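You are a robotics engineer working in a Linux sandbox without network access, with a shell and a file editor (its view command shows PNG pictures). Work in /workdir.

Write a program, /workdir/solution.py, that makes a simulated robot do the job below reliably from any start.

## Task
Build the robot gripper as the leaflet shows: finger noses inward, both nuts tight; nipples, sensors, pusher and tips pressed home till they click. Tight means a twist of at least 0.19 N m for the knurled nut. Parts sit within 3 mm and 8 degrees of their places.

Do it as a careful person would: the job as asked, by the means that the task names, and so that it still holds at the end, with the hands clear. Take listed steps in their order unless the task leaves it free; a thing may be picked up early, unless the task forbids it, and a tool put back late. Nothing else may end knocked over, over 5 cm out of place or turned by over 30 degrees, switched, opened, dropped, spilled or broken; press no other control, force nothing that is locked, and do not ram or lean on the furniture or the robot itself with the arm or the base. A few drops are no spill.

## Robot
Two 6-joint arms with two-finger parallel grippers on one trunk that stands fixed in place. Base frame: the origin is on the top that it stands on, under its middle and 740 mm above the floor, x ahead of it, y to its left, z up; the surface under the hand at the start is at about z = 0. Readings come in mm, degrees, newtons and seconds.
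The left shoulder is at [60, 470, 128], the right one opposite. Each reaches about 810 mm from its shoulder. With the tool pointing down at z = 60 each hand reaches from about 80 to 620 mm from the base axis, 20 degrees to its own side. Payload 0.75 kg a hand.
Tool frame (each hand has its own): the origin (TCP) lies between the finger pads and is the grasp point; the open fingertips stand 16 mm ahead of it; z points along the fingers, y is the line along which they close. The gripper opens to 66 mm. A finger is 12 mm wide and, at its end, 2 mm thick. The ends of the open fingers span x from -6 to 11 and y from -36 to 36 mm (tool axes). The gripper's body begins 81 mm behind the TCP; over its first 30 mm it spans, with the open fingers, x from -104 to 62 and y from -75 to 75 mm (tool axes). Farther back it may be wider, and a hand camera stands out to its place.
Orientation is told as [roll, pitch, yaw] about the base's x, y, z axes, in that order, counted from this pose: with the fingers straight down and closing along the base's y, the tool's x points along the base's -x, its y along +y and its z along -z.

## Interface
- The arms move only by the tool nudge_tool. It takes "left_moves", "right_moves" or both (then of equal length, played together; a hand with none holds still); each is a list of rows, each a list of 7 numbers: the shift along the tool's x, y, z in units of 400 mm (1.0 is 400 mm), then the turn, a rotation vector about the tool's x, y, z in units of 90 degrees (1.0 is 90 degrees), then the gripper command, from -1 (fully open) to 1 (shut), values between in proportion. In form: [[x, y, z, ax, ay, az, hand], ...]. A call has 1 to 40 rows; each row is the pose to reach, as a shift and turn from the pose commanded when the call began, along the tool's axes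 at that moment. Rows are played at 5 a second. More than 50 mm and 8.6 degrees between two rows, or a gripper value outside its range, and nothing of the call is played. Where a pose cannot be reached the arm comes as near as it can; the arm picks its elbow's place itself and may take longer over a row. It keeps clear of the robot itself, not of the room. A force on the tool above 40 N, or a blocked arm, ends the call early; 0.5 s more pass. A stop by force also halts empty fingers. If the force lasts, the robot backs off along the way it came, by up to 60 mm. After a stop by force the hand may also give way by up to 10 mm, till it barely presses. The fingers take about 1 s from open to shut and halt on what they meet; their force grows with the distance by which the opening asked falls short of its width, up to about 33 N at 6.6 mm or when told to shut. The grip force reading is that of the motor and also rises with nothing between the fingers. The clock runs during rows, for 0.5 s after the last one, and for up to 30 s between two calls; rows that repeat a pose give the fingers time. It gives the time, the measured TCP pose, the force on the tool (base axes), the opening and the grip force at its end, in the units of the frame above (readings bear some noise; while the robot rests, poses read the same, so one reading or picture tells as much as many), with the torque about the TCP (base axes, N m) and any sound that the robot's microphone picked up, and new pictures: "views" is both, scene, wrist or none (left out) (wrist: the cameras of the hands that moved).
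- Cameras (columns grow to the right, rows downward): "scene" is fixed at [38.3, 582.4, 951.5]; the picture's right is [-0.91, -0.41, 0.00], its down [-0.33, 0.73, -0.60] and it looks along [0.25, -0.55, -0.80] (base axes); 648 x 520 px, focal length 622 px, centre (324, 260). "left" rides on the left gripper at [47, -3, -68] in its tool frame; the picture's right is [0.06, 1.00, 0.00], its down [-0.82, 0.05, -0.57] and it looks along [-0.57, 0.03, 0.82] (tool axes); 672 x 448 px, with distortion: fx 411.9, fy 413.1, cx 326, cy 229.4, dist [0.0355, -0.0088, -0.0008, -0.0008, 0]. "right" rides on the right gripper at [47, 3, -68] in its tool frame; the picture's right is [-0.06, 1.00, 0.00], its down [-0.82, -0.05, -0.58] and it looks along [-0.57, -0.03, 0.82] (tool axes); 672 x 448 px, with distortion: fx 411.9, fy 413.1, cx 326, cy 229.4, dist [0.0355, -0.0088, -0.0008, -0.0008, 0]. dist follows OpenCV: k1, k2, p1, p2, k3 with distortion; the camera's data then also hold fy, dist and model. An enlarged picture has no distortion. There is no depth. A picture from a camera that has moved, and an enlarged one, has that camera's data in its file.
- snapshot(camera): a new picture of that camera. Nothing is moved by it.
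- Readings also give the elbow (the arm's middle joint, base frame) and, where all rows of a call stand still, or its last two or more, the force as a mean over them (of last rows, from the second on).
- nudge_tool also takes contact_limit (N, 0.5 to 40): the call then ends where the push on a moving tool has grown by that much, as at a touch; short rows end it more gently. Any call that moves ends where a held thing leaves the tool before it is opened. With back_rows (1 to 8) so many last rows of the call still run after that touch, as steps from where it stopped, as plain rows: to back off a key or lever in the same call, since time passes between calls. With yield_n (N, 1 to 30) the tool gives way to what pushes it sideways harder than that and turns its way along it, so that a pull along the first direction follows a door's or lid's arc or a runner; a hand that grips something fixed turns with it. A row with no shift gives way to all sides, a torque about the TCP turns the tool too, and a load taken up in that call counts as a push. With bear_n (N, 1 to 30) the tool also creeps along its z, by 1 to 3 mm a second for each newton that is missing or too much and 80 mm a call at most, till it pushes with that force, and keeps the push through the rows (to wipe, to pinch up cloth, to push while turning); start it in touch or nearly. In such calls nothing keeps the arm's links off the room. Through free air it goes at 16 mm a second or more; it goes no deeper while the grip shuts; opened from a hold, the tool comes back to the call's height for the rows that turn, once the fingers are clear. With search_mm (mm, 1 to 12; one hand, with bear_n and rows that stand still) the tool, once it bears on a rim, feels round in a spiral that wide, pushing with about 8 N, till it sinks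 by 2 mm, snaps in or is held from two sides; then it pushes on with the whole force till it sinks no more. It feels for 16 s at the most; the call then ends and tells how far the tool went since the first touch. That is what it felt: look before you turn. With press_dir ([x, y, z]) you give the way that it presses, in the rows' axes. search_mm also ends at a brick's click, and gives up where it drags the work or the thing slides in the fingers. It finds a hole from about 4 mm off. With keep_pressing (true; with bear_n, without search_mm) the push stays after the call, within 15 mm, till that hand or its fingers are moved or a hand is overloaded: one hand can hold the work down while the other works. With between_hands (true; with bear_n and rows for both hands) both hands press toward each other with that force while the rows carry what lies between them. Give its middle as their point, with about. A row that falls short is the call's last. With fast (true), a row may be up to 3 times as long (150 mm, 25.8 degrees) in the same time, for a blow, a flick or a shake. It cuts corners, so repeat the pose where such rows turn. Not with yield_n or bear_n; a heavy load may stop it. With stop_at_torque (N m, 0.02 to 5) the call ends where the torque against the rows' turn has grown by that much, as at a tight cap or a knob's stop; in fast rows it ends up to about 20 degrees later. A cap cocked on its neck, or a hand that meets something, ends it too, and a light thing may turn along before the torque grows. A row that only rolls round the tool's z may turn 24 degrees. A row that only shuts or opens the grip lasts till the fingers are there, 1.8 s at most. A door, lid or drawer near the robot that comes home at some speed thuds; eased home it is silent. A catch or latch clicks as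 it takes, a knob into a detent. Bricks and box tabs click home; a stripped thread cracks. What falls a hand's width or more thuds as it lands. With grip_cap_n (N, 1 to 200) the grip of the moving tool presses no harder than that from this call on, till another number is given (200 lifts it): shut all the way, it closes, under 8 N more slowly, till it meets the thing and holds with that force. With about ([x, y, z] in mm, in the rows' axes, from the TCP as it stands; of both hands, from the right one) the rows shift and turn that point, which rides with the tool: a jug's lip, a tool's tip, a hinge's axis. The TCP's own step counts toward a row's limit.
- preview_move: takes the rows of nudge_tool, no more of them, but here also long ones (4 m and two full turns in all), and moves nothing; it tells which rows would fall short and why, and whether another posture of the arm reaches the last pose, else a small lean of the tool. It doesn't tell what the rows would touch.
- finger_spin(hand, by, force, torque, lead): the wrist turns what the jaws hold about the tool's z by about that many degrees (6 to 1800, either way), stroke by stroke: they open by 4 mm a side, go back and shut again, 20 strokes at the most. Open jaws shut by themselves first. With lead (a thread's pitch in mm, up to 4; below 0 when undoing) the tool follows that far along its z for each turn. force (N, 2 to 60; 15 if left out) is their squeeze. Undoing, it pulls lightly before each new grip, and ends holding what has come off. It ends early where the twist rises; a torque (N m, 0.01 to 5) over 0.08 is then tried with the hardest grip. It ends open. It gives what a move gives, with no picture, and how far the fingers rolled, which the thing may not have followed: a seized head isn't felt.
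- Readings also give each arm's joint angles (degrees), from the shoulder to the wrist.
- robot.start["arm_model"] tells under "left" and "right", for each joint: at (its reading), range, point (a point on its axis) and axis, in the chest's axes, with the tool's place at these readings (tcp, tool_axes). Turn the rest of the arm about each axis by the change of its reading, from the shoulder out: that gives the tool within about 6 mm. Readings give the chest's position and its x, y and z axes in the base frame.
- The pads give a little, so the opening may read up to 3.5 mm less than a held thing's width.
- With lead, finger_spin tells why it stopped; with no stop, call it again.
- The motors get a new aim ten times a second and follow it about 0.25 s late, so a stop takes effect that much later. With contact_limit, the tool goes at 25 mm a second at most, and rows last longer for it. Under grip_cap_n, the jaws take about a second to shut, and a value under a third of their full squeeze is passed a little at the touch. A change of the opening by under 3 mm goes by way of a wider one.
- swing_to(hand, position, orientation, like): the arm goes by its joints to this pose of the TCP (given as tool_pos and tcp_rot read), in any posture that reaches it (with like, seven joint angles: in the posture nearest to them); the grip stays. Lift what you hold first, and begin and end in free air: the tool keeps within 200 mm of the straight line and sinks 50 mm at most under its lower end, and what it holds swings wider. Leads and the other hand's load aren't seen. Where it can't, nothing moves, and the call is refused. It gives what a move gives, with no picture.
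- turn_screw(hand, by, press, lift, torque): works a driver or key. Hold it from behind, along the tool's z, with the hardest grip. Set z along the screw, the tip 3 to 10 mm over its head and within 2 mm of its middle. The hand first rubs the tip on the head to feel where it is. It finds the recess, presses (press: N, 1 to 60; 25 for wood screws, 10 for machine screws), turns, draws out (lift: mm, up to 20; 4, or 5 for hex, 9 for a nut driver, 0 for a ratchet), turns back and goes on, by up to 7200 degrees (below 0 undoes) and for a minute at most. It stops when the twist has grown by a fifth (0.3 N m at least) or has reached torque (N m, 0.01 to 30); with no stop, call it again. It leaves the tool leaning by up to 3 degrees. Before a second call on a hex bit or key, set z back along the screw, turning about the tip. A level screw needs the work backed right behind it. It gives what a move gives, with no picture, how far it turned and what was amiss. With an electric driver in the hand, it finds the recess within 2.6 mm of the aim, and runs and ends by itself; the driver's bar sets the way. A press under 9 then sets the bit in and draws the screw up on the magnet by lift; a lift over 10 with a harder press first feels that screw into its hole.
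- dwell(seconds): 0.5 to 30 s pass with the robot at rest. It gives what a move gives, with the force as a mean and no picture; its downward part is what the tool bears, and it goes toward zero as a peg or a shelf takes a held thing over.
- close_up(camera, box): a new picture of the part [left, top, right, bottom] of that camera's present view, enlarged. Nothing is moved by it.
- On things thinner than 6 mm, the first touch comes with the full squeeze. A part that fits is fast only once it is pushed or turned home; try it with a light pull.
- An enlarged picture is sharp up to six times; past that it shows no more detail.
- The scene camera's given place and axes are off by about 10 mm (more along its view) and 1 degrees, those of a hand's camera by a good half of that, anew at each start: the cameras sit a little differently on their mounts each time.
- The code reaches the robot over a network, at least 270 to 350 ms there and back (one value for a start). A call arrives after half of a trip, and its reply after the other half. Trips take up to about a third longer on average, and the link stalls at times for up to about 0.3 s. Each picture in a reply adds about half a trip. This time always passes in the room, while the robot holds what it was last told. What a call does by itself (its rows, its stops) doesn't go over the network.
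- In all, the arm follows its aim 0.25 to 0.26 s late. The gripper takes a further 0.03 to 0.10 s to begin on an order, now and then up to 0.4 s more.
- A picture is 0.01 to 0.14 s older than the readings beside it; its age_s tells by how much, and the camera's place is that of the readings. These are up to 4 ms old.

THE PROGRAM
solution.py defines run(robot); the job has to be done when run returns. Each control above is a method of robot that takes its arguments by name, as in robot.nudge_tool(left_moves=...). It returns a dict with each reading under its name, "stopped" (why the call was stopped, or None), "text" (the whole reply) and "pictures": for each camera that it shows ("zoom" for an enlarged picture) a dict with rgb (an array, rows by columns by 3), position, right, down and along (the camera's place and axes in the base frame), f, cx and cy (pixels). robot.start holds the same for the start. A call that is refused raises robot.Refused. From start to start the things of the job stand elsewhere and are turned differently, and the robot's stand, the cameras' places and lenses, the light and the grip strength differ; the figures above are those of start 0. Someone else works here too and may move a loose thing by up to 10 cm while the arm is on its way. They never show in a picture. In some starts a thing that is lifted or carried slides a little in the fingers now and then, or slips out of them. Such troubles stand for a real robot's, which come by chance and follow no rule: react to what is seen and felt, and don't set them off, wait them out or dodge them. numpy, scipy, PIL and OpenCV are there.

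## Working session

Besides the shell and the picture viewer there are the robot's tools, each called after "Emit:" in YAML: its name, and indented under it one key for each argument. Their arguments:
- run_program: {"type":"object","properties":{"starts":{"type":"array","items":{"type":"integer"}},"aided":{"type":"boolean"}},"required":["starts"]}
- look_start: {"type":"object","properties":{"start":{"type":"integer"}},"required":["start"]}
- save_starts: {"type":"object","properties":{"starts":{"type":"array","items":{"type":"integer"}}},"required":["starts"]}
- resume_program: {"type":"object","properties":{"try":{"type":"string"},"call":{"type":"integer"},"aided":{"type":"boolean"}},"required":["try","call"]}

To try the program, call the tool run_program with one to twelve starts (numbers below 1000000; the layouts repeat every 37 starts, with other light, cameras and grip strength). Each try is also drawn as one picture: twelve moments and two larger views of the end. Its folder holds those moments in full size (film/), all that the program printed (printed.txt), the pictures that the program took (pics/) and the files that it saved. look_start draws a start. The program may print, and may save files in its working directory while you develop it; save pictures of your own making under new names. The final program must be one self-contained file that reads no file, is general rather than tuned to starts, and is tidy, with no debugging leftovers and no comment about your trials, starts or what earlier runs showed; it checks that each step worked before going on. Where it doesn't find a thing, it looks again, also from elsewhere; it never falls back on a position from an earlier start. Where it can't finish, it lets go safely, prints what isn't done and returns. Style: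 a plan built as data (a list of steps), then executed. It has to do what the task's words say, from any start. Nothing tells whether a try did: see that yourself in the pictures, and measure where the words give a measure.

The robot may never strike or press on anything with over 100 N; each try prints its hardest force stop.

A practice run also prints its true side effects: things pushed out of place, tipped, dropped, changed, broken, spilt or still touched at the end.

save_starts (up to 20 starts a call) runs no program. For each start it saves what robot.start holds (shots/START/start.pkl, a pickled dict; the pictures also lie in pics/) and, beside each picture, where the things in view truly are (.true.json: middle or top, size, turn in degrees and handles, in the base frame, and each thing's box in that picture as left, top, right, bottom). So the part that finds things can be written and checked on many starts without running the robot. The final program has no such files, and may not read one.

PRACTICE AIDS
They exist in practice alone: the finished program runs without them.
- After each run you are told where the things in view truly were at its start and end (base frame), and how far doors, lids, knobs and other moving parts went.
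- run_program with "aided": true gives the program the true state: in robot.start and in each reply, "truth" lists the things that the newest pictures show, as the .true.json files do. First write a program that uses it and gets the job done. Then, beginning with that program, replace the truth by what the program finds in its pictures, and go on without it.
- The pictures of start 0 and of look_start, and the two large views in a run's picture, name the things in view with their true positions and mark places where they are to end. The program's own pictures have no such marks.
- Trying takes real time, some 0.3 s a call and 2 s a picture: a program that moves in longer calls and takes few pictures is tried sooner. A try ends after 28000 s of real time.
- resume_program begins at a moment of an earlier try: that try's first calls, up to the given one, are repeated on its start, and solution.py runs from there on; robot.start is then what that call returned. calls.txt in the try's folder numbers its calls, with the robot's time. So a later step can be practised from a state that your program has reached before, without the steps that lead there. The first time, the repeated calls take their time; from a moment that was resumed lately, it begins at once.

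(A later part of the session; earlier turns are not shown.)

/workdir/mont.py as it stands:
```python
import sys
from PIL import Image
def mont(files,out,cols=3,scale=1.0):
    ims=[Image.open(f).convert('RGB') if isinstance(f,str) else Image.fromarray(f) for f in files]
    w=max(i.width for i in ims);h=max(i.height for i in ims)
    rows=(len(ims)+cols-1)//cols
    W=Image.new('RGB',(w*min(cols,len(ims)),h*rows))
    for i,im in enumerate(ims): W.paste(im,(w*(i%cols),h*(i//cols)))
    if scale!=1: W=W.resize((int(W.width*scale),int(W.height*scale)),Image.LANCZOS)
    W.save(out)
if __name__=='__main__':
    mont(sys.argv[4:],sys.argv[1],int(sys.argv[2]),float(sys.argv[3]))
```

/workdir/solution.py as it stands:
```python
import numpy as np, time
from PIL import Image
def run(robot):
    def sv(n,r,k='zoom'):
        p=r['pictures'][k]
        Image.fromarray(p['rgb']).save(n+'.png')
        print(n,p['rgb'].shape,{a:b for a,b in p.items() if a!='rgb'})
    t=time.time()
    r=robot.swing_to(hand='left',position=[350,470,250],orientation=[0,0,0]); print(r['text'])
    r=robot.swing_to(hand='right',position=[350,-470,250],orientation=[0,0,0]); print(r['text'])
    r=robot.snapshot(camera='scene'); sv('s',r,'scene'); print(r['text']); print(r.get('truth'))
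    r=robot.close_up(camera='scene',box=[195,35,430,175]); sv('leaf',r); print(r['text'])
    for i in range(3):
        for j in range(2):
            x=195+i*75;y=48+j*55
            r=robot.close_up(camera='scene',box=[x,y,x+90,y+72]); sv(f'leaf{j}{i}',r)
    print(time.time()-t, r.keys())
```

View /tmp/a.png

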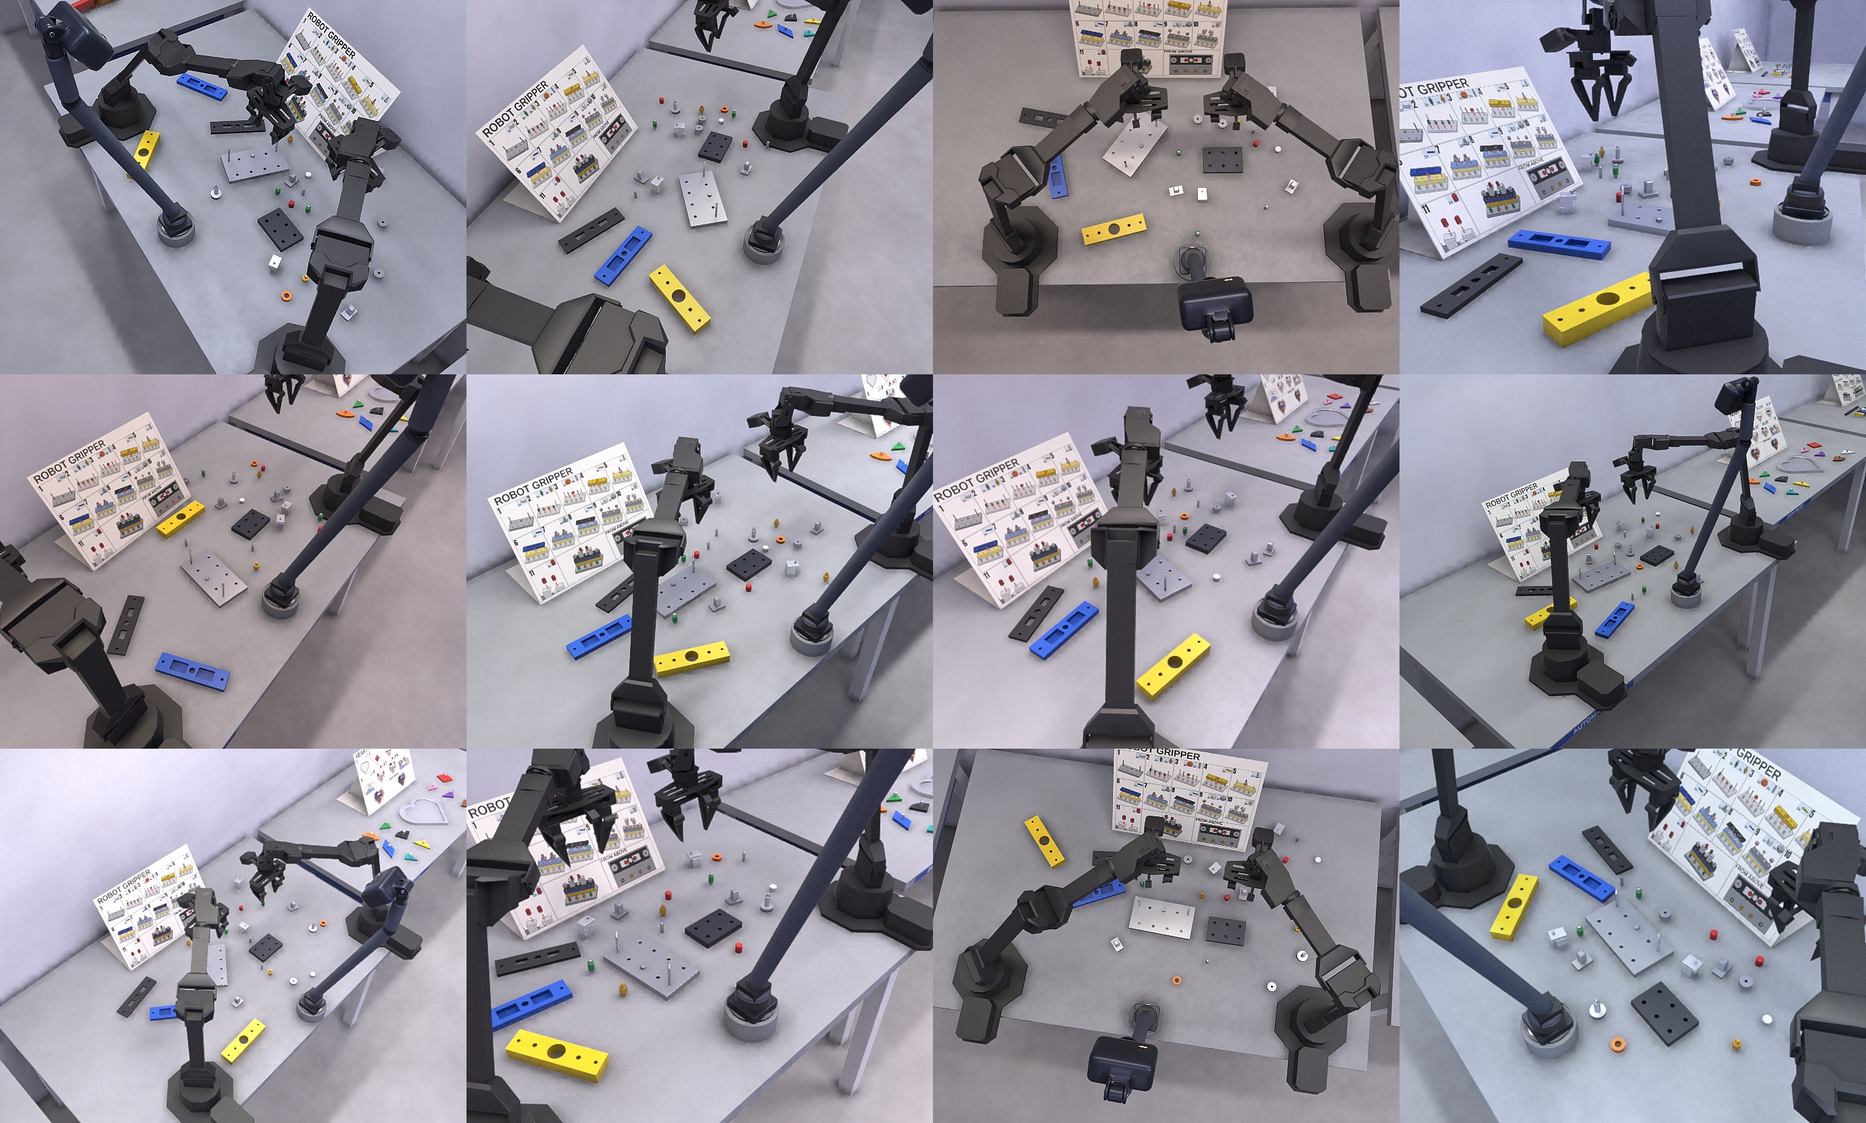

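View /tmp/b.png

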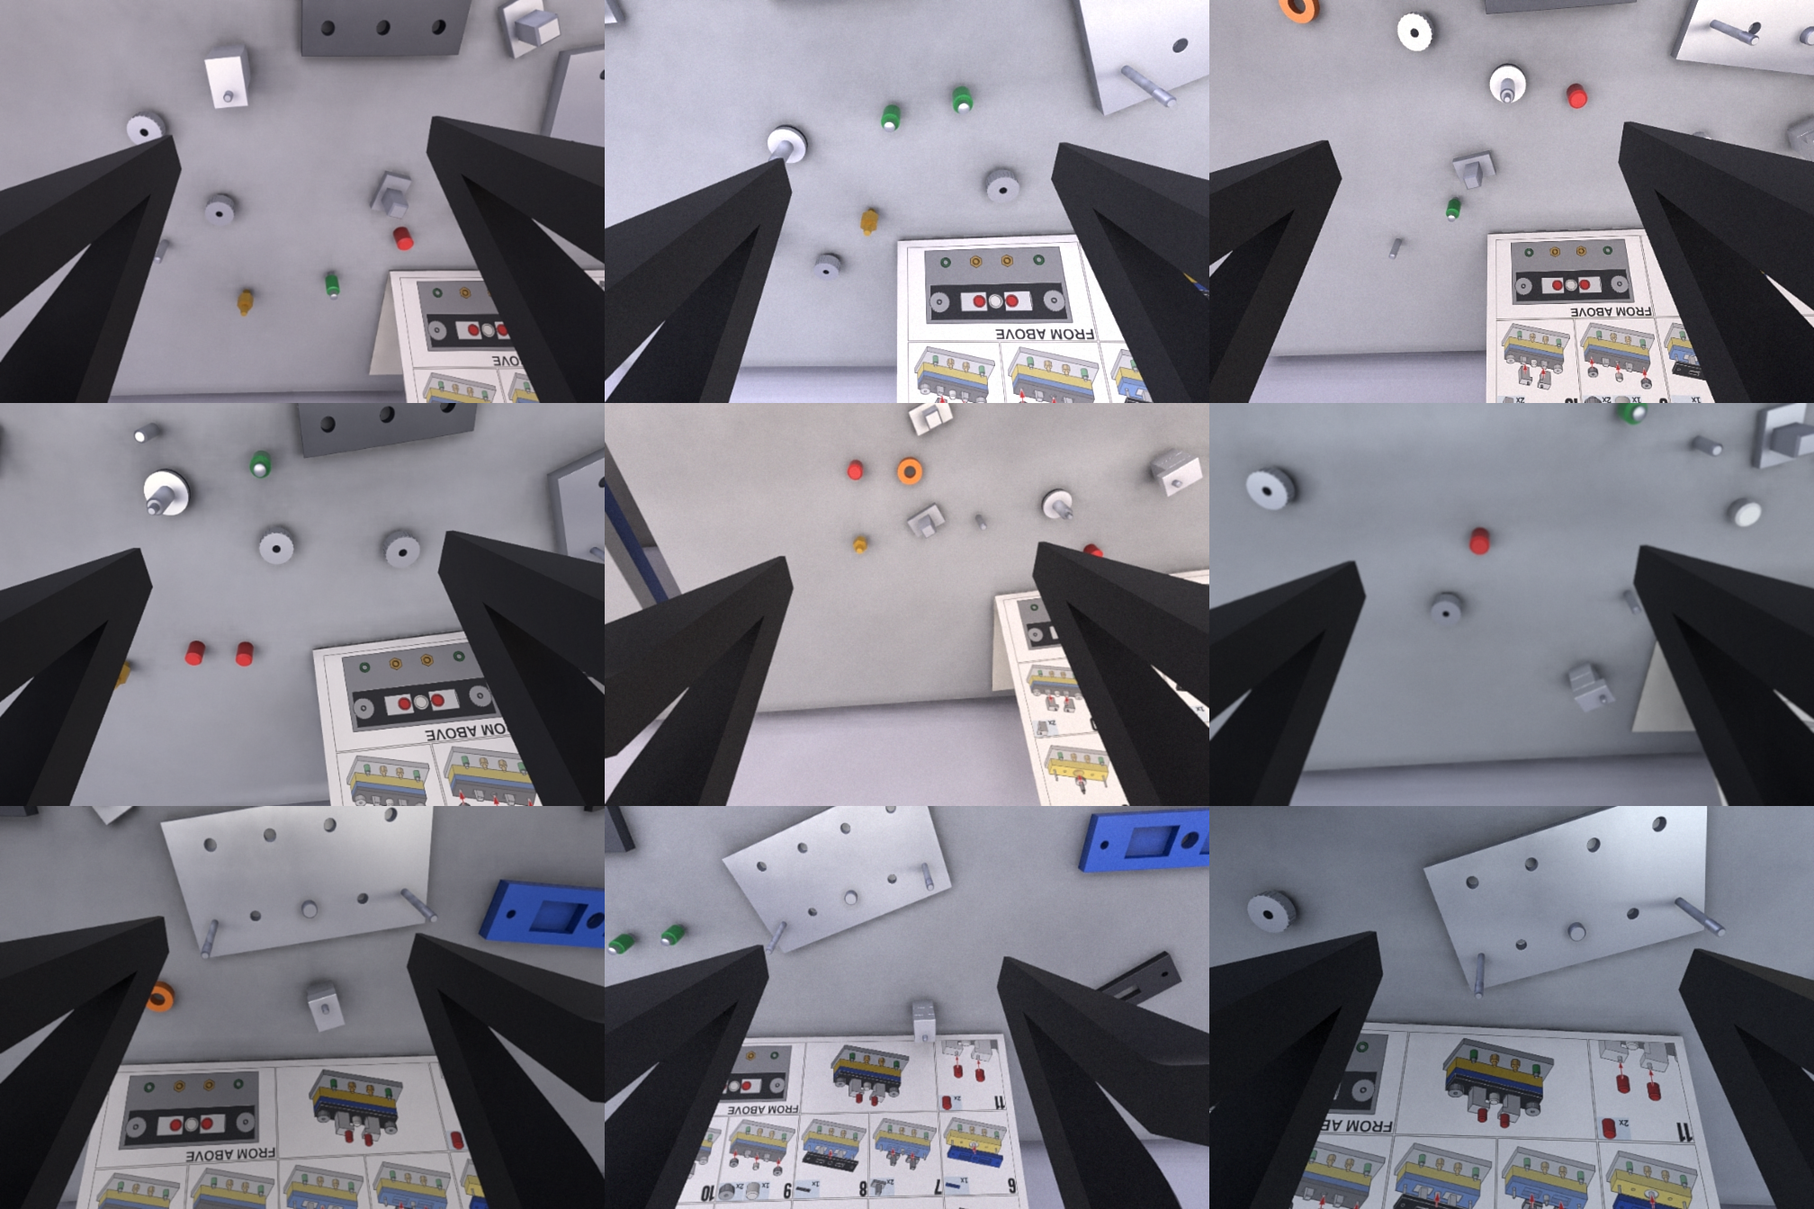

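```bash
cd /workdir; mkdir -p src; cat > src/x0.py <<'E'
import numpy as np, time, pickle
from PIL import Image
from scipy.spatial.transform import Rotation as Rot
R0=np.diag([-1.,1,-1])
def Rm(rpy): return Rot.from_euler('xyz',rpy,degrees=True).as_matrix()@R0
def rpy(R): return Rot.from_matrix(R@R0.T).as_euler('xyz',degrees=True)
def proj(p,X):
    d=np.array(X)-p['position']; z=d@p['along']
    return np.array([p['cx']+p['f']*(d@p['right'])/z,p['cy']+p['f']*(d@p['down'])/z]),z
def brief(r,h):
    return ' '.join(f"{k}={r[h+'_'+k]}" for k in ('tool_pos','tcp_rot','wrist_force','opening','joint angles'))+f" t={r['clock']} stop={r['stopped']}"
E
cat src/x0.py - > solution.py <<'E'
def run(robot):
    h='right'
    t=time.time()
    r=robot.swing_to(hand='left',position=[350,470,250],orientation=[0,0,0])
    r=robot.swing_to(hand=h,position=[330,-100,130],orientation=[0,0,0]); print(brief(r,h))
    def mv(rows,**k):
        r=robot.nudge_tool(right_moves=[[x/400,y/400,z/400,0,0,0,-1] for x,y,z in rows],**k); return r
    r=mv([(0,0,0)]); print(r['text']); print(r.keys())
    for i in range(3): print('dwell',brief(robot.dwell(seconds=2),h))
    for ax in range(3):
        for s in [2]*6+[-2]*10+[2]*4:
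            d=[0,0,0];d[ax]=s
            print(ax,s,brief(mv([d]),h))
    print('real',time.time()-t)
    for k in range(6):
        off=np.array([[1,0,0],[0,1,0],[0,0,1]][k%3])
        rows=[off+8*(1-i/16)*np.array([1,1,1])*(1 if (i//2)%2 else -1) for i in range(16)]+[off]
        print('dither',off,brief(mv(rows),h))
    print('real',time.time()-t)
E
```

```text
(no output)
```

Emit:
run_program:
  starts: [4]
  aided: true

```text
start 4: the program ran to its end; ended at 102 s after 72 calls; force stops 0; side effects: none; picture: runs/003_start4/film.png
truly, at the start (base frame, mm): gripper flange middle [384.0, 128.0, 37.0], turned -70.0 degrees; dowel pin middle [297.0, -250.0, 15.0], turned 180.0 degrees; orange cushion ring middle [184.0, -318.0, 5.0], turned -7.0 degrees; yellow housing middle [219.0, 212.0, 12.0], turned -104.0 degrees; piston middle [338.0, -252.0, 24.0], turned 27.0 degrees; blue guide plate middle [281.0, 443.0, 7.0], turned -13.0 degrees; jaw slide middle [289.0, -371.0, 18.0], turned -41.0 degrees; jaw slide middle [85.0, 36.0, 18.0], turned 131.0 degrees; black cover plate middle [498.0, 420.0, 5.0], turned -132.0 degrees; gripper finger middle [147.0, -50.0, 24.0], turned -124.0 degrees; gripper finger middle [153.0, 86.0, 24.0], turned 150.0 degrees; brass hose nipple middle [497.0, -352.0, 17.0], turned -176.0 degrees; brass hose nipple middle [200.0, -19.0, 17.0], turned 166.0 degrees; green sensor middle [227.0, 45.0, 18.0], turned 54.0 degrees; green sensor middle [326.0, -180.0, 18.0], turned 106.0 degrees; knurled nut middle [389.0, -180.0, 9.0], turned 19.0 degrees
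truly, at the end (base frame, mm): gripper flange middle [384.0, 128.0, 37.0], turned -70.0 degrees; orange cushion ring middle [184.0, -318.0, 5.0], turned -7.0 degrees; yellow housing middle [219.0, 212.0, 12.0], turned -104.0 degrees; piston middle [338.0, -252.0, 24.0], turned 27.0 degrees; blue guide plate middle [281.0, 443.0, 7.0], turned -13.0 degrees; jaw slide middle [85.0, 36.0, 18.0], turned 131.0 degrees; black cover plate middle [498.0, 420.0, 5.0], turned -132.0 degrees; gripper finger middle [147.0, -50.0, 24.0], turned -124.0 degrees; gripper finger middle [153.0, 86.0, 24.0], turned 150.0 degrees; brass hose nipple middle [497.0, -352.0, 17.0], turned -176.0 degrees; brass hose nipple middle [200.0, -19.0, 17.0], turned 166.0 degrees; green sensor middle [227.0, 45.0, 18.0], turned 54.0 degrees; green sensor middle [326.0, -180.0, 18.0], turned 106.0 degrees; knurled nut middle [389.0, -180.0, 9.0], turned 19.0 degrees; knurled nut middle [407.0, -83.0, 9.0], turned -165.0 degrees; white pusher middle [176.0, -177.0, 8.0], turned 85.0 degrees
e=[-3.2, -4.5, -3.7] opening=66.0 joint angles=[53.9, 22.1, 0.0, 80.6, -0.1, 79.4, 53.7] t=69.0 stop=None
2 -2 tool_pos=[327.6, -104.4, 119.5] tcp_rot=[-1.9, 1.2, 0.2] wrist_force=[-2.5, -4.9, -4.0] opening=66.0 joint angles=[53.9, 22.1, 0.0, 80.4, -0.1, 79.9, 53.7] t=70.1 stop=None
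2 -2 tool_pos=[328.4, -103.5, 123.4] tcp_rot=[-1.8, 1.1, 0.2] wrist_force=[-2.4, -5.3, -3.3] opening=66.0 joint angles=[53.9, 22.1, 0.0, 79.6, -0.1, 80.4, 53.7] t=71.1 stop=None
2 -2 tool_pos=[328.1, -103.9, 123.7] tcp_rot=[-1.9, 1.2, 0.2] wrist_force=[-3.5, -4.0, -3.4] opening=66.0 joint angles=[53.9, 22.1, 0.0, 79.6, -0.1, 80.6, 53.7] t=72.2 stop=None
2 2 tool_pos=[328.9, -102.8, 123.7] tcp_rot=[-1.6, 1.0, 0.2] wrist_force=[0.4, 1.1, 1.1] opening=66.0 joint angles=[53.9, 22.1, 0.0, 79.5, -0.1, 80.3, 53.7] t=73.2 stop=None
2 2 tool_pos=[329.3, -101.9, 123.5] tcp_rot=[-1.4, 0.8, 0.2] wrist_force=[1.3, 1.3, 0.2] opening=66.0 joint angles=[53.9, 22.1, 0.0, 79.5, -0.1, 80.1, 53.7] t=74.3 stop=None
2 2 tool_pos=[329.7, -101.3, 123.3] tcp_rot=[-1.2, 0.7, 0.2] wrist_force=[4.2, 5.8, 2.0] opening=66.0 joint angles=[53.9, 22.0, 0.0, 79.6, -0.1, 79.7, 53.7] t=75.4 stop=None
2 2 tool_pos=[330.2, -100.9, 122.9] tcp_rot=[-1.0, 0.5, 0.2] wrist_force=[2.7, 4.2, 3.5] opening=66.0 joint angles=[53.9, 22.0, 0.0, 79.7, -0.1, 79.4, 53.7] t=76.5 stop=None
real 46.01593828201294
dither [1 0 0] tool_pos=[328.6, -101.0, 120.7] tcp_rot=[-1.1, 0.7, 0.0] wrist_force=[1.9, 4.2, 0.5] opening=66.0 joint angles=[54.0, 22.1, 0.0, 80.2, -0.1, 79.1, 53.9] t=80.7 stop=None
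dither [0 1 0] tool_pos=[328.1, -100.7, 120.6] tcp_rot=[-1.2, 0.7, 0.0] wrist_force=[-2.0, -2.3, -0.7] opening=66.0 joint angles=[54.1, 22.1, 0.0, 80.2, -0.1, 79.2, 54.0] t=85.0 stop=None
dither [0 0 1] tool_pos=[327.6, -101.1, 117.5] tcp_rot=[-1.4, 0.9, 0.0] wrist_force=[0.6, 1.4, -0.6] opening=66.0 joint angles=[54.1, 22.2, 0.0, 80.4, -0.1, 79.0, 54.0] t=89.2 stop=None
dither [1 0 0] tool_pos=[326.9, -101.3, 117.5] tcp_rot=[-1.5, 0.9, 0.0] wrist_force=[2.1, 2.7, -0.1] opening=66.0 joint angles=[54.1, 22.2, 0.0, 80.5, -0.1, 79.0, 54.1] t=93.5 stop=None
dither [0 1 0] tool_pos=[326.5, -100.7, 117.6] tcp_rot=[-1.4, 0.9, 0.0] wrist_force=[1.2, 0.1, -0.2] opening=66.0 joint angles=[54.2, 22.2, 0.0, 80.5, -0.1, 79.0, 54.2] t=97.7 stop=None
dither [0 0 1] tool_pos=[326.9, -100.9, 116.4] tcp_rot=[-1.5, 1.0, 0.0] wrist_force=[-0.1, 1.0, 0.2] opening=66.0 joint angles=[54.2, 22.4, 0.0, 80.4, -0.1, 79.0, 54.1] t=101.9 stop=None
real 60.75454068183899
```

```bash
cd /workdir; sed 's/tool_pos=//;s/tcp_rot=//;s/wrist_force=/F/;s/opening=66.0//;s/joint angles=/q/;s/stop=None//;s/, / /g' runs/003*/printed.txt
```

```text
[328.6 -103.4 124.0] [-1.1 0.6 0.3] F[-2.7 -4.1 0.9]  q[53.8 21.5 0.0 80.4 -0.1 79.4 53.5] t=3.4 
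clock: 4.5
left_tool_pos: [351.7 468.8 244.7]
left_tcp_rot: [0.2 1.3 -0.1]
left_wrist_force: [6.5 -1.1 3.8]
left_mean force: [6.31 -0.97 3.22]
left_ft_torque: [-0.04 0.04 0.09]
left_opening: 66.0
left_finger_force: 0.0
left_joint angles: [0.3 -11.9 0.0 99.9 -0.1 93.3 0.2]
left_elbow: [55.8 470.0 434.1]
right_tool_pos: [329.0 -102.9 123.5]
right_tcp_rot: [-1.0 0.6 0.3]
right_wrist_force: [-2.4 -3.9 0.5]
right_mean force: [-2.62 -3.88 0.34]
right_ft_torque: [-0.06 0.08 0.08]
right_opening: 66.0
right_finger_force: 0.0
right_joint angles: [53.8 21.5 0.0 80.4 -0.1 79.3 53.5]
right_elbow: [157.9 -335.8 385.2]
right joints allow a turn about the tool's z of: [120.0 -220.0]
chest position: [0.1 -0.0 128.2]
chest axes: [[1.0 0.0 0.0] [0.0 1.0 0.0] [0.0 0.0 1.0]]
dict_keys(['stopped' 'text' 'clock' 'left_tool_pos' 'left_tcp_rot' 'left_wrist_force' 'left_mean force' 'left_ft_torque' 'left_opening' 'left_finger_force' 'left_joint angles' 'left_elbow' 'right_tool_pos' 'right_tcp_rot' 'right_wrist_force' 'right_mean force' 'right_ft_torque' 'right_opening' 'right_finger_force' 'right_joint angles' 'right_elbow' "right joints allow a turn about the tool's z of" 'chest position' 'chest axes' 'truth' 'pictures'])
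dwell [328.9 -103.0 123.3] [-1.0 0.6 0.3] F[-3.3 -2.3 0.8]  q[53.8 21.6 0.0 80.3 -0.1 79.3 53.5] t=7.3 
dwell [328.9 -102.8 123.1] [-1.0 0.6 0.3] F[-2.0 -3.7 1.1]  q[53.8 21.6 0.0 80.3 -0.1 79.2 53.5] t=10.1 
dwell [328.9 -102.7 123.0] [-1.0 0.6 0.3] F[-1.8 -2.4 0.1]  q[53.9 21.6 0.0 80.3 -0.1 79.2 53.5] t=12.9 
0 2 [328.8 -102.5 122.9] [-1.0 0.6 0.1] F[1.2 0.5 1.4]  q[53.9 21.6 0.0 80.3 -0.1 79.2 53.7] t=13.9 
0 2 [327.3 -101.0 122.7] [-1.0 0.5 0.2] F[2.3 2.0 2.7]  q[54.1 21.7 0.0 80.3 -0.1 79.1 53.9] t=14.9 
0 2 [325.5 -101.7 120.5] [-1.2 0.7 0.2] F[5.7 6.2 2.2]  q[54.3 21.6 0.0 80.8 -0.1 79.0 54.1] t=16.0 
0 2 [323.2 -101.6 119.2] [-1.4 0.8 0.1] F[5.5 7.9 1.2]  q[54.5 21.6 0.0 81.1 -0.1 78.9 54.3] t=17.1 
0 2 [322.0 -101.2 118.6] [-1.5 0.9 0.1] F[5.8 7.1 1.0]  q[54.6 21.6 0.0 81.2 -0.1 78.9 54.5] t=18.1 
0 2 [319.4 -101.5 116.8] [-1.7 1.0 0.1] F[6.6 9.4 0.7]  q[54.9 21.5 0.0 81.7 -0.1 78.7 54.8] t=19.1 
0 -2 [319.2 -101.6 116.8] [-1.7 1.0 0.1] F[4.5 5.2 0.1]  q[54.9 21.5 0.0 81.8 -0.1 78.7 54.8] t=20.1 
0 -2 [319.1 -101.7 117.0] [-1.7 1.0 0.1] F[0.6 0.5 -3.1]  q[54.9 21.5 0.0 81.7 -0.1 78.8 54.8] t=21.2 
0 -2 [319.3 -102.3 117.2] [-1.8 1.1 0.1] F[-3.4 -1.9 -3.1]  q[54.8 21.5 0.0 81.7 -0.1 78.9 54.7] t=22.3 
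0 -2 [320.7 -102.5 118.0] [-1.7 1.0 0.1] F[-4.3 -4.5 -2.5]  q[54.7 21.5 0.0 81.6 -0.1 78.9 54.5] t=23.4 
0 -2 [323.0 -102.3 120.5] [-1.5 0.9 0.1] F[-4.3 -6.1 -2.9]  q[54.5 21.5 0.0 81.1 -0.1 79.2 54.3] t=24.5 
0 -2 [325.0 -102.0 121.9] [-1.3 0.7 0.1] F[-7.8 -8.7 -2.8]  q[54.3 21.5 0.0 80.8 -0.1 79.2 54.1] t=25.5 
0 -2 [326.3 -102.1 121.2] [-1.3 0.7 0.2] F[-5.9 -8.0 -1.8]  q[54.2 21.7 0.0 80.6 -0.1 79.2 54.0] t=26.6 
0 -2 [328.4 -102.1 121.8] [-1.3 0.7 0.2] F[-6.9 -7.1 -1.5]  q[53.9 21.9 0.0 80.2 -0.1 79.4 53.8] t=27.7 
0 -2 [331.1 -102.2 122.2] [-1.3 0.8 0.1] F[-6.6 -8.0 -1.8]  q[53.7 22.2 0.0 79.6 -0.1 79.7 53.5] t=28.7 
0 -2 [332.1 -102.2 122.4] [-1.3 0.8 0.1] F[-6.4 -8.0 -2.2]  q[53.6 22.4 0.0 79.3 -0.1 79.9 53.4] t=29.9 
0 2 [332.6 -101.7 122.5] [-1.2 0.7 0.1] F[-0.5 0.2 2.3]  q[53.6 22.4 0.0 79.3 -0.1 79.7 53.4] t=30.9 
0 2 [332.6 -101.7 122.4] [-1.2 0.7 0.1] F[-1.7 -1.3 0.5]  q[53.5 22.4 0.0 79.3 -0.1 79.7 53.4] t=32.0 
0 2 [333.0 -101.2 121.1] [-1.1 0.6 0.1] F[4.3 3.9 2.2]  q[53.5 22.4 0.0 79.5 -0.1 79.3 53.4] t=33.0 
0 2 [331.2 -101.3 120.1] [-1.2 0.7 0.1] F[5.1 5.6 1.9]  q[53.7 22.4 0.0 79.7 -0.1 79.3 53.6] t=34.1 
1 2 [330.5 -101.1 120.1] [-1.2 0.7 0.1] F[0.8 -0.2 0.5]  q[53.8 22.4 0.0 79.8 -0.1 79.3 53.7] t=35.1 
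1 2 [329.2 -100.3 120.1] [-1.4 0.8 0.2] F[-4.4 -7.1 -2.4]  q[54.0 22.4 0.0 79.7 -0.1 79.5 53.8] t=36.2 
1 2 [328.7 -98.8 121.1] [-1.3 0.8 0.2] F[-5.9 -9.0 -2.5]  q[54.2 22.5 0.0 79.3 -0.1 79.7 54.0] t=37.2 
1 2 [328.7 -96.6 121.2] [-1.4 0.8 0.2] F[-5.8 -10.7 -1.4]  q[54.3 22.9 0.0 78.7 -0.1 80.0 54.1] t=38.3 
1 2 [329.4 -95.0 120.7] [-1.3 0.8 0.1] F[-5.1 -9.9 -1.5]  q[54.4 23.3 0.0 78.3 -0.1 80.0 54.2] t=39.4 
1 2 [328.6 -92.8 121.2] [-1.3 0.7 0.1] F[-5.9 -8.5 -2.8]  q[54.6 23.5 0.0 77.7 -0.1 80.3 54.4] t=40.4 
1 -2 [328.6 -92.6 121.3] [-1.3 0.7 0.1] F[-2.3 -3.1 -0.9]  q[54.6 23.5 0.0 77.7 -0.1 80.3 54.5] t=41.5 
1 -2 [329.2 -91.9 121.2] [-1.1 0.6 0.1] F[3.9 5.9 3.1]  q[54.6 23.5 0.0 77.7 -0.1 80.0 54.5] t=42.5 
1 -2 [328.3 -93.4 118.8] [-1.4 0.8 0.1] F[4.5 6.8 1.1]  q[54.6 23.5 0.0 78.2 -0.1 79.9 54.5] t=43.6 
1 -2 [327.7 -94.8 116.2] [-1.6 1.0 0.1] F[5.8 9.2 0.2]  q[54.5 23.5 0.0 78.7 -0.1 79.7 54.4] t=44.6 
1 -2 [326.9 -96.6 114.4] [-1.7 1.0 0.1] F[6.1 10.5 0.5]  q[54.5 23.3 0.0 79.3 -0.1 79.4 54.3] t=45.7 
1 -2 [328.2 -98.2 115.5] [-1.7 1.0 0.1] F[6.4 10.0 0.7]  q[54.2 23.1 0.0 79.5 -0.1 79.4 54.1] t=46.7 
1 -2 [327.8 -100.9 115.9] [-1.7 1.0 0.2] F[6.3 10.4 0.9]  q[54.1 22.7 0.0 80.1 -0.1 79.3 53.9] t=47.7 
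1 -2 [327.3 -102.6 115.4] [-1.7 1.1 0.2] F[6.6 9.8 0.8]  q[54.0 22.4 0.0 80.7 -0.1 79.0 53.8] t=48.9 
1 -2 [328.0 -105.4 116.1] [-1.7 1.0 0.1] F[6.5 9.4 1.1]  q[53.7 22.0 0.0 81.2 -0.1 78.8 53.6] t=49.9 
1 -2 [327.8 -107.0 116.0] [-1.7 1.0 0.1] F[5.9 9.4 0.2]  q[53.6 21.7 0.0 81.7 -0.1 78.6 53.5] t=51.0 
1 2 [327.3 -107.8 116.1] [-1.7 1.1 0.1] F[1.2 0.8 -1.6]  q[53.6 21.5 0.0 81.9 -0.1 78.6 53.5] t=52.0 
1 2 [327.3 -108.1 116.5] [-1.8 1.1 0.1] F[-3.4 -5.5 -2.6]  q[53.6 21.5 0.0 81.8 -0.1 78.8 53.5] t=53.1 
1 2 [327.8 -107.2 117.8] [-1.6 1.0 0.1] F[-4.2 -5.8 -4.0]  q[53.6 21.5 0.0 81.5 -0.1 78.9 53.5] t=54.2 
1 2 [328.7 -105.5 120.2] [-1.4 0.8 0.1] F[-4.9 -8.3 -2.5]  q[53.7 21.5 0.0 81.0 -0.1 79.1 53.5] t=55.2 
2 2 [328.9 -104.5 120.5] [-1.2 0.7 0.1] F[-3.3 -6.1 -1.1]  q[53.7 21.6 0.0 81.0 -0.1 78.8 53.6] t=56.2 
2 2 [329.3 -104.1 119.7] [-1.1 0.6 0.1] F[-3.0 -5.1 -0.8]  q[53.7 21.6 0.0 81.0 -0.1 78.7 53.6] t=57.3 
2 2 [329.7 -103.3 119.5] [-0.9 0.5 0.1] F[-1.4 -2.5 1.8]  q[53.7 21.7 0.0 81.0 -0.1 78.4 53.6] t=58.4 
2 2 [330.5 -102.0 118.5] [-0.7 0.3 0.2] F[1.0 -0.1 2.6]  q[53.7 21.8 0.0 81.0 -0.1 78.0 53.6] t=59.5 
2 2 [330.8 -101.7 117.2] [-0.6 0.2 0.2] F[1.2 0.4 2.8]  q[53.8 21.8 0.0 81.2 -0.1 77.6 53.6] t=60.5 
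2 2 [331.0 -101.3 114.8] [-0.6 0.2 0.2] F[1.9 0.5 3.1]  q[53.8 22.0 0.0 81.4 -0.1 77.2 53.6] t=61.5 
2 -2 [330.5 -101.8 114.5] [-0.7 0.3 0.2] F[-1.5 -1.6 2.0]  q[53.8 22.0 0.0 81.4 -0.1 77.4 53.6] t=62.5 
2 -2 [329.5 -102.7 114.3] [-1.0 0.5 0.1] F[-1.9 -3.6 -0.6]  q[53.8 22.0 0.0 81.4 -0.1 77.7 53.7] t=63.7 
2 -2 [328.8 -103.3 114.4] [-1.3 0.7 0.1] F[-3.2 -5.5 -1.7]  q[53.8 22.1 0.0 81.4 -0.1 78.0 53.7] t=64.8 
2 -2 [328.5 -103.6 114.5] [-1.4 0.8 0.1] F[-3.3 -4.3 -0.3]  q[53.8 22.1 0.0 81.3 -0.1 78.2 53.7] t=65.9 
2 -2 [328.0 -104.3 115.0] [-1.6 1.0 0.1] F[-4.8 -6.1 -3.4]  q[53.8 22.1 0.0 81.2 -0.1 78.6 53.7] t=66.9 
2 -2 [327.9 -104.4 116.6] [-1.7 1.1 0.2] F[-4.5 -5.9 -3.7]  q[53.8 22.1 0.0 80.9 -0.1 79.1 53.7] t=68.0 
2 -2 [327.8 -104.3 118.1] [-1.8 1.1 0.2] F[-3.2 -4.5 -3.7]  q[53.9 22.1 0.0 80.6 -0.1 79.4 53.7] t=69.0 
2 -2 [327.6 -104.4 119.5] [-1.9 1.2 0.2] F[-2.5 -4.9 -4.0]  q[53.9 22.1 0.0 80.4 -0.1 79.9 53.7] t=70.1 
2 -2 [328.4 -103.5 123.4] [-1.8 1.1 0.2] F[-2.4 -5.3 -3.3]  q[53.9 22.1 0.0 79.6 -0.1 80.4 53.7] t=71.1 
2 -2 [328.1 -103.9 123.7] [-1.9 1.2 0.2] F[-3.5 -4.0 -3.4]  q[53.9 22.1 0.0 79.6 -0.1 80.6 53.7] t=72.2 
2 2 [328.9 -102.8 123.7] [-1.6 1.0 0.2] F[0.4 1.1 1.1]  q[53.9 22.1 0.0 79.5 -0.1 80.3 53.7] t=73.2 
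2 2 [329.3 -101.9 123.5] [-1.4 0.8 0.2] F[1.3 1.3 0.2]  q[53.9 22.1 0.0 79.5 -0.1 80.1 53.7] t=74.3 
2 2 [329.7 -101.3 123.3] [-1.2 0.7 0.2] F[4.2 5.8 2.0]  q[53.9 22.0 0.0 79.6 -0.1 79.7 53.7] t=75.4 
2 2 [330.2 -100.9 122.9] [-1.0 0.5 0.2] F[2.7 4.2 3.5]  q[53.9 22.0 0.0 79.7 -0.1 79.4 53.7] t=76.5 
real 46.01593828201294
dither [1 0 0] [328.6 -101.0 120.7] [-1.1 0.7 0.0] F[1.9 4.2 0.5]  q[54.0 22.1 0.0 80.2 -0.1 79.1 53.9] t=80.7 
dither [0 1 0] [328.1 -100.7 120.6] [-1.2 0.7 0.0] F[-2.0 -2.3 -0.7]  q[54.1 22.1 0.0 80.2 -0.1 79.2 54.0] t=85.0 
dither [0 0 1] [327.6 -101.1 117.5] [-1.4 0.9 0.0] F[0.6 1.4 -0.6]  q[54.1 22.2 0.0 80.4 -0.1 79.0 54.0] t=89.2 
dither [1 0 0] [326.9 -101.3 117.5] [-1.5 0.9 0.0] F[2.1 2.7 -0.1]  q[54.1 22.2 0.0 80.5 -0.1 79.0 54.1] t=93.5 
dither [0 1 0] [326.5 -100.7 117.6] [-1.4 0.9 0.0] F[1.2 0.1 -0.2]  q[54.2 22.2 0.0 80.5 -0.1 79.0 54.2] t=97.7 
dither [0 0 1] [326.9 -100.9 116.4] [-1.5 1.0 0.0] F[-0.1 1.0 0.2]  q[54.2 22.4 0.0 80.4 -0.1 79.0 54.1] t=101.9 
real 60.75454068183899
```

```bash
cd /workdir; cat src/x0.py - > solution.py <<'E'
def run(robot):
    h='right'
    r=robot.swing_to(hand='left',position=[350,470,250],orientation=[0,0,0])
    R=Rot.from_euler('ZY',[45,-25],degrees=True).as_matrix()@R0
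    r=robot.swing_to(hand=h,position=[290,-330,130],orientation=list(rpy(R))); print(brief(r,h))
    robot.dwell(seconds=2)
    r=robot.snapshot(camera=h)
    for j in range(3):
      for i in range(4):
        r=robot.close_up(camera=h,box=[i*168,j*112,i*168+168,j*112+112])
    r=robot.snapshot(camera='scene')
E
```

```text
(no output)
```

Emit:
run_program:
  starts: [4]

```text
start 4: the program ran to its end; ended at 14 s after 17 calls; force stops 0; side effects: none; picture: runs/004_start4/film.png
truly, at the start (base frame, mm): gripper flange middle [384.0, 128.0, 37.0], turned -70.0 degrees; dowel pin middle [297.0, -250.0, 15.0], turned 180.0 degrees; orange cushion ring middle [184.0, -318.0, 5.0], turned -7.0 degrees; yellow housing middle [219.0, 212.0, 12.0], turned -104.0 degrees; piston middle [338.0, -252.0, 24.0], turned 27.0 degrees; blue guide plate middle [281.0, 443.0, 7.0], turned -13.0 degrees; jaw slide middle [289.0, -371.0, 18.0], turned -41.0 degrees; jaw slide middle [85.0, 36.0, 18.0], turned 131.0 degrees; black cover plate middle [498.0, 420.0, 5.0], turned -132.0 degrees; gripper finger middle [147.0, -50.0, 24.0], turned -124.0 degrees; gripper finger middle [153.0, 86.0, 24.0], turned 150.0 degrees; brass hose nipple middle [497.0, -352.0, 17.0], turned -176.0 degrees; brass hose nipple middle [200.0, -19.0, 17.0], turned 166.0 degrees; green sensor middle [227.0, 45.0, 18.0], turned 54.0 degrees; green sensor middle [326.0, -180.0, 18.0], turned 106.0 degrees; knurled nut middle [389.0, -180.0, 9.0], turned 19.0 degrees
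truly, at the end (base frame, mm): gripper flange middle [384.0, 128.0, 37.0], turned -70.0 degrees; dowel pin middle [297.0, -250.0, 15.0], turned 180.0 degrees; orange cushion ring middle [184.0, -318.0, 5.0], turned -7.0 degrees; yellow housing middle [219.0, 212.0, 12.0], turned -104.0 degrees; piston middle [338.0, -252.0, 24.0], turned 27.0 degrees; blue guide plate middle [281.0, 443.0, 7.0], turned -13.0 degrees; jaw slide middle [85.0, 36.0, 18.0], turned 131.0 degrees; black cover plate middle [498.0, 420.0, 5.0], turned -132.0 degrees; gripper finger middle [147.0, -50.0, 24.0], turned -124.0 degrees; gripper finger middle [153.0, 86.0, 24.0], turned 150.0 degrees; brass hose nipple middle [497.0, -352.0, 17.0], turned -176.0 degrees; brass hose nipple middle [200.0, -19.0, 17.0], turned 166.0 degrees; green sensor middle [227.0, 45.0, 18.0], turned 54.0 degrees; green sensor middle [326.0, -180.0, 18.0], turned 106.0 degrees; knurled nut middle [389.0, -180.0, 9.0], turned 19.0 degrees; knurled nut middle [407.0, -83.0, 9.0], turned -165.0 degrees
tool_pos=[288.9, -329.9, 126.7] tcp_rot=[0.5, -23.9, 44.8] wrist_force=[4.4, 3.5, 2.4] opening=66.0 joint angles=[25.4, -27.8, 0.0, 139.7, 11.4, 46.3, -25.9] t=4.3 stop=None
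```

```bash
cd /workdir; python3 mont.py /tmp/a.png 4 0.75 runs/004*/pics/*zoom.png
```

```text
(no output)
```

View /tmp/a.png

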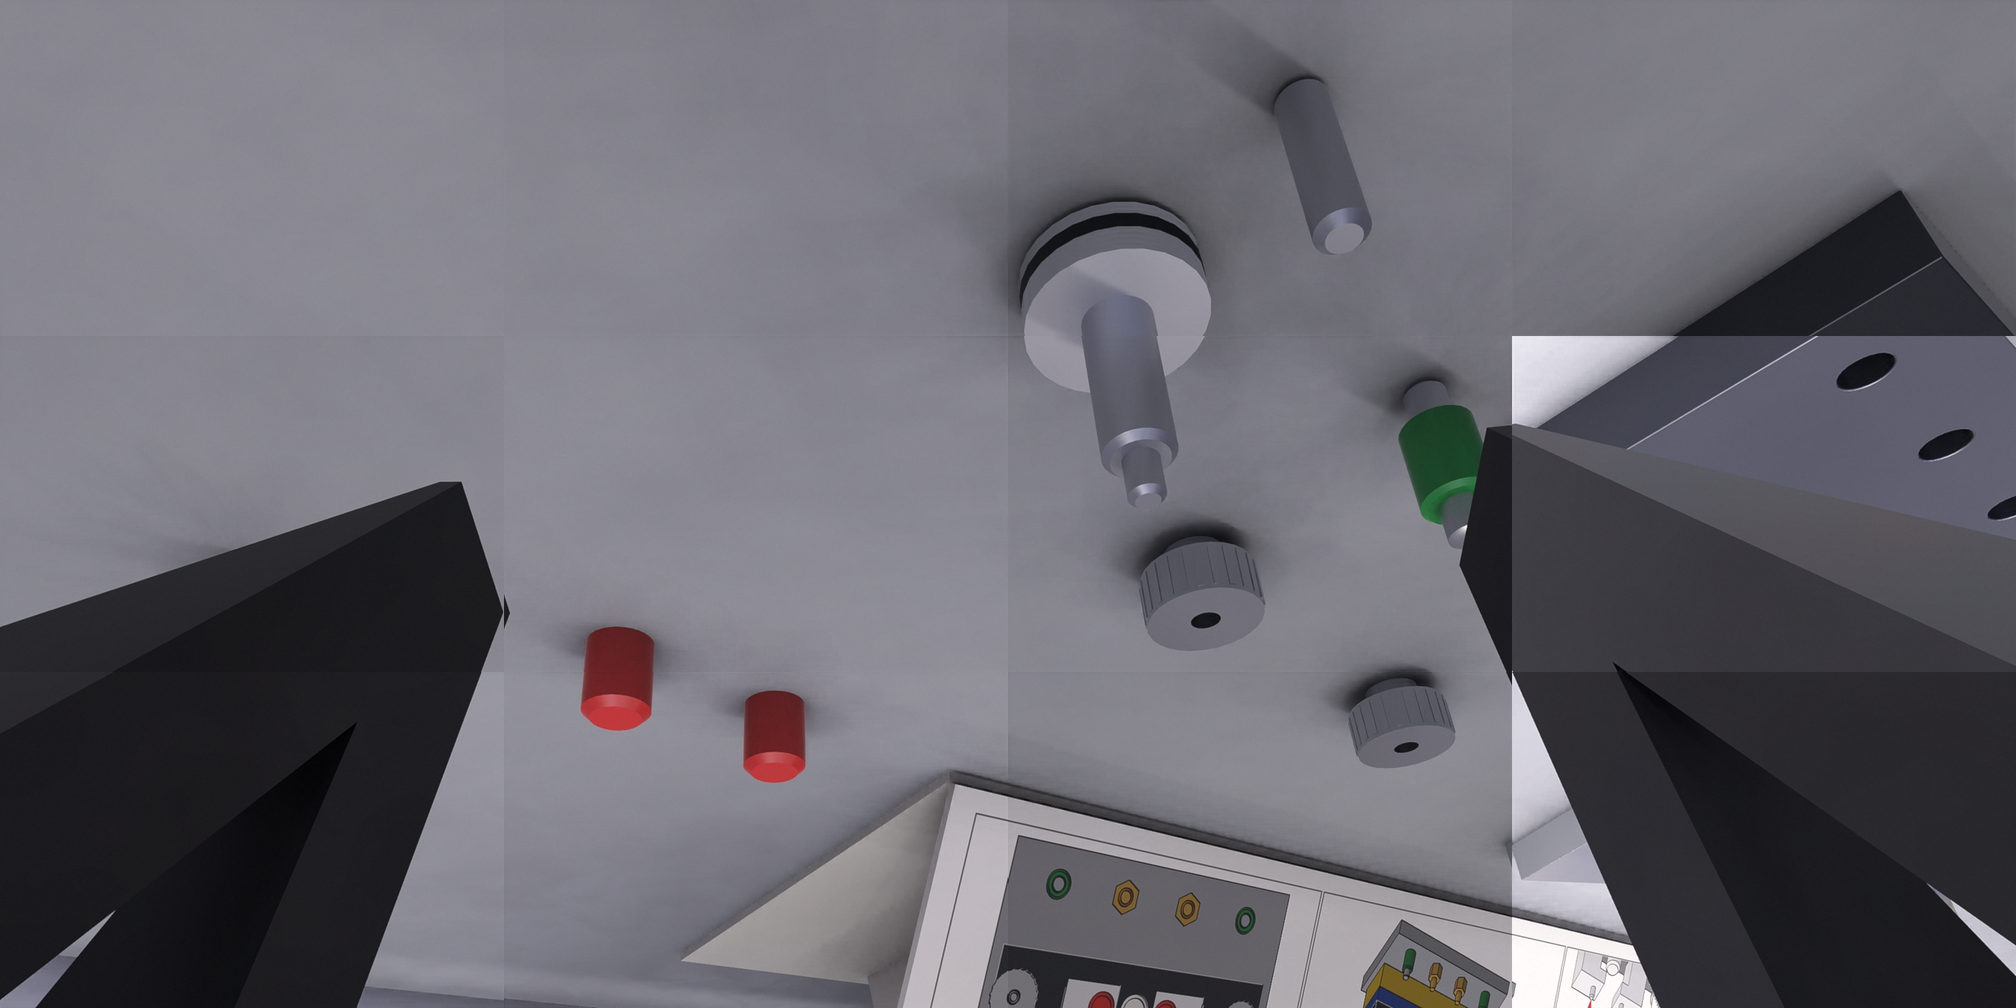

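```bash
cd /workdir; cat src/x0.py - > solution.py <<'E'
def run(robot):
    def view(h,target,az,el,dist,boxes):
        # camera axis el degrees from the vertical through the upper middle of the picture
        R=Rot.from_euler('ZY',[az,-(el-22)],degrees=True).as_matrix()@R0
        d=Rot.from_euler('ZY',[az,-el],degrees=True).as_matrix()@np.array([0,0,-1.])
        c=np.array(target)-d*dist
        p=c-R@np.array([47,0,-68.])
        try: r=robot.swing_to(hand=h,position=list(p),orientation=list(rpy(R)))
        except robot.Refused as e: print(e); return
        robot.dwell(seconds=1)
        r=robot.snapshot(camera=h)
        for b in boxes: robot.close_up(camera=h,box=b)
    B=[[186,30,486,230]];W=[[86,0,586,333]]
    r=robot.swing_to(hand='left',position=[350,470,250],orientation=[0,0,0])
    h='right'
    view(h,[289,-371,18],20,35,230,B)
    view(h,[497,-352,17],10,55,260,B)
    view(h,[184,-318,5],50,25,220,B)
    view(h,[176,-177,8],70,45,240,B)
    view(h,[147,-50,24],80,55,260,B)
    view(h,[120,60,24],80,55,280,B)
    view(h,[320,-90,15],55,35,260,W)
    r=robot.swing_to(hand=h,position=[350,-470,250],orientation=[0,0,0])
    h='left'
    view(h,[281,443,10],-80,20,240,W)
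    view(h,[498,420,10],-30,30,240,W)
    view(h,[219,212,20],-20,25,240,W)
    view(h,[384,128,20],-10,30,280,W)
    view(h,[384,128,30],-40,55,330,W+B)
    r=robot.swing_to(hand=h,position=[350,470,250],orientation=[0,0,0])
E
```

```text
(no output)
```

Emit:
run_program:
  starts: [4]
  aided: true

```text
start 4: the program ran to its end; ended at 63 s after 52 calls; force stops 0; side effects: none; picture: runs/005_start4/film.png
truly, at the start (base frame, mm): gripper flange middle [384.0, 128.0, 37.0], turned -70.0 degrees; dowel pin middle [297.0, -250.0, 15.0], turned 180.0 degrees; orange cushion ring middle [184.0, -318.0, 5.0], turned -7.0 degrees; yellow housing middle [219.0, 212.0, 12.0], turned -104.0 degrees; piston middle [338.0, -252.0, 24.0], turned 27.0 degrees; blue guide plate middle [281.0, 443.0, 7.0], turned -13.0 degrees; jaw slide middle [289.0, -371.0, 18.0], turned -41.0 degrees; jaw slide middle [85.0, 36.0, 18.0], turned 131.0 degrees; black cover plate middle [498.0, 420.0, 5.0], turned -132.0 degrees; gripper finger middle [147.0, -50.0, 24.0], turned -124.0 degrees; gripper finger middle [153.0, 86.0, 24.0], turned 150.0 degrees; brass hose nipple middle [497.0, -352.0, 17.0], turned -176.0 degrees; brass hose nipple middle [200.0, -19.0, 17.0], turned 166.0 degrees; green sensor middle [227.0, 45.0, 18.0], turned 54.0 degrees; green sensor middle [326.0, -180.0, 18.0], turned 106.0 degrees; knurled nut middle [389.0, -180.0, 9.0], turned 19.0 degrees
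truly, at the end (base frame, mm): gripper flange middle [384.0, 128.0, 37.0], turned -70.0 degrees; orange cushion ring middle [184.0, -318.0, 5.0], turned -7.0 degrees; yellow housing middle [219.0, 212.0, 12.0], turned -104.0 degrees; piston middle [338.0, -252.0, 24.0], turned 27.0 degrees; blue guide plate middle [281.0, 443.0, 7.0], turned -13.0 degrees; jaw slide middle [289.0, -371.0, 18.0], turned -41.0 degrees; jaw slide middle [85.0, 36.0, 18.0], turned 131.0 degrees; black cover plate middle [498.0, 420.0, 5.0], turned -132.0 degrees; gripper finger middle [147.0, -50.0, 24.0], turned -124.0 degrees; gripper finger middle [153.0, 86.0, 24.0], turned 150.0 degrees; brass hose nipple middle [497.0, -352.0, 17.0], turned -176.0 degrees; brass hose nipple middle [200.0, -19.0, 17.0], turned 166.0 degrees; green sensor middle [227.0, 45.0, 18.0], turned 54.0 degrees; green sensor middle [326.0, -180.0, 18.0], turned 106.0 degrees; knurled nut middle [389.0, -180.0, 9.0], turned 19.0 degrees; knurled nut middle [407.0, -83.0, 9.0], turned -165.0 degrees
```

```bash
cd /workdir; ls runs/005*/pics/ | tr '\n' ' '; F=(runs/005*/pics/*zoom.png); python3 mont.py /tmp/a.png 3 1 ${F[@]:0:6};  python3 mont.py /tmp/b.png 3 1 ${F[@]:6:4} ${F[10]} ${F[12]}
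```

```text
000_left.json 000_left.png 000_right.json 000_right.png 000_scene.json 000_scene.png 005_right.json 005_right.png 006_zoom.json 006_zoom.png 009_right.json 009_right.png 011_zoom.json 011_zoom.png 014_right.json 014_right.png 015_zoom.json 015_zoom.png 019_right.json 019_right.png 020_zoom.json 020_zoom.png 024_right.json 024_right.png 025_zoom.json 025_zoom.png 029_right.json 029_right.png 030_zoom.json 030_zoom.png 033_right.json 033_right.png 034_zoom.json 034_zoom.png 040_left.json 040_left.png 041_zoom.json 041_zoom.png 044_left.json 044_left.png 045_zoom.json 045_zoom.png 049_left.json 049_left.png 050_zoom.json 050_zoom.png 054_left.json 054_left.png 055_zoom.json 055_zoom.png 059_left.json 059_left.png 060_zoom.json 060_zoom.png 061_zoom.json 061_zoom.png 
```

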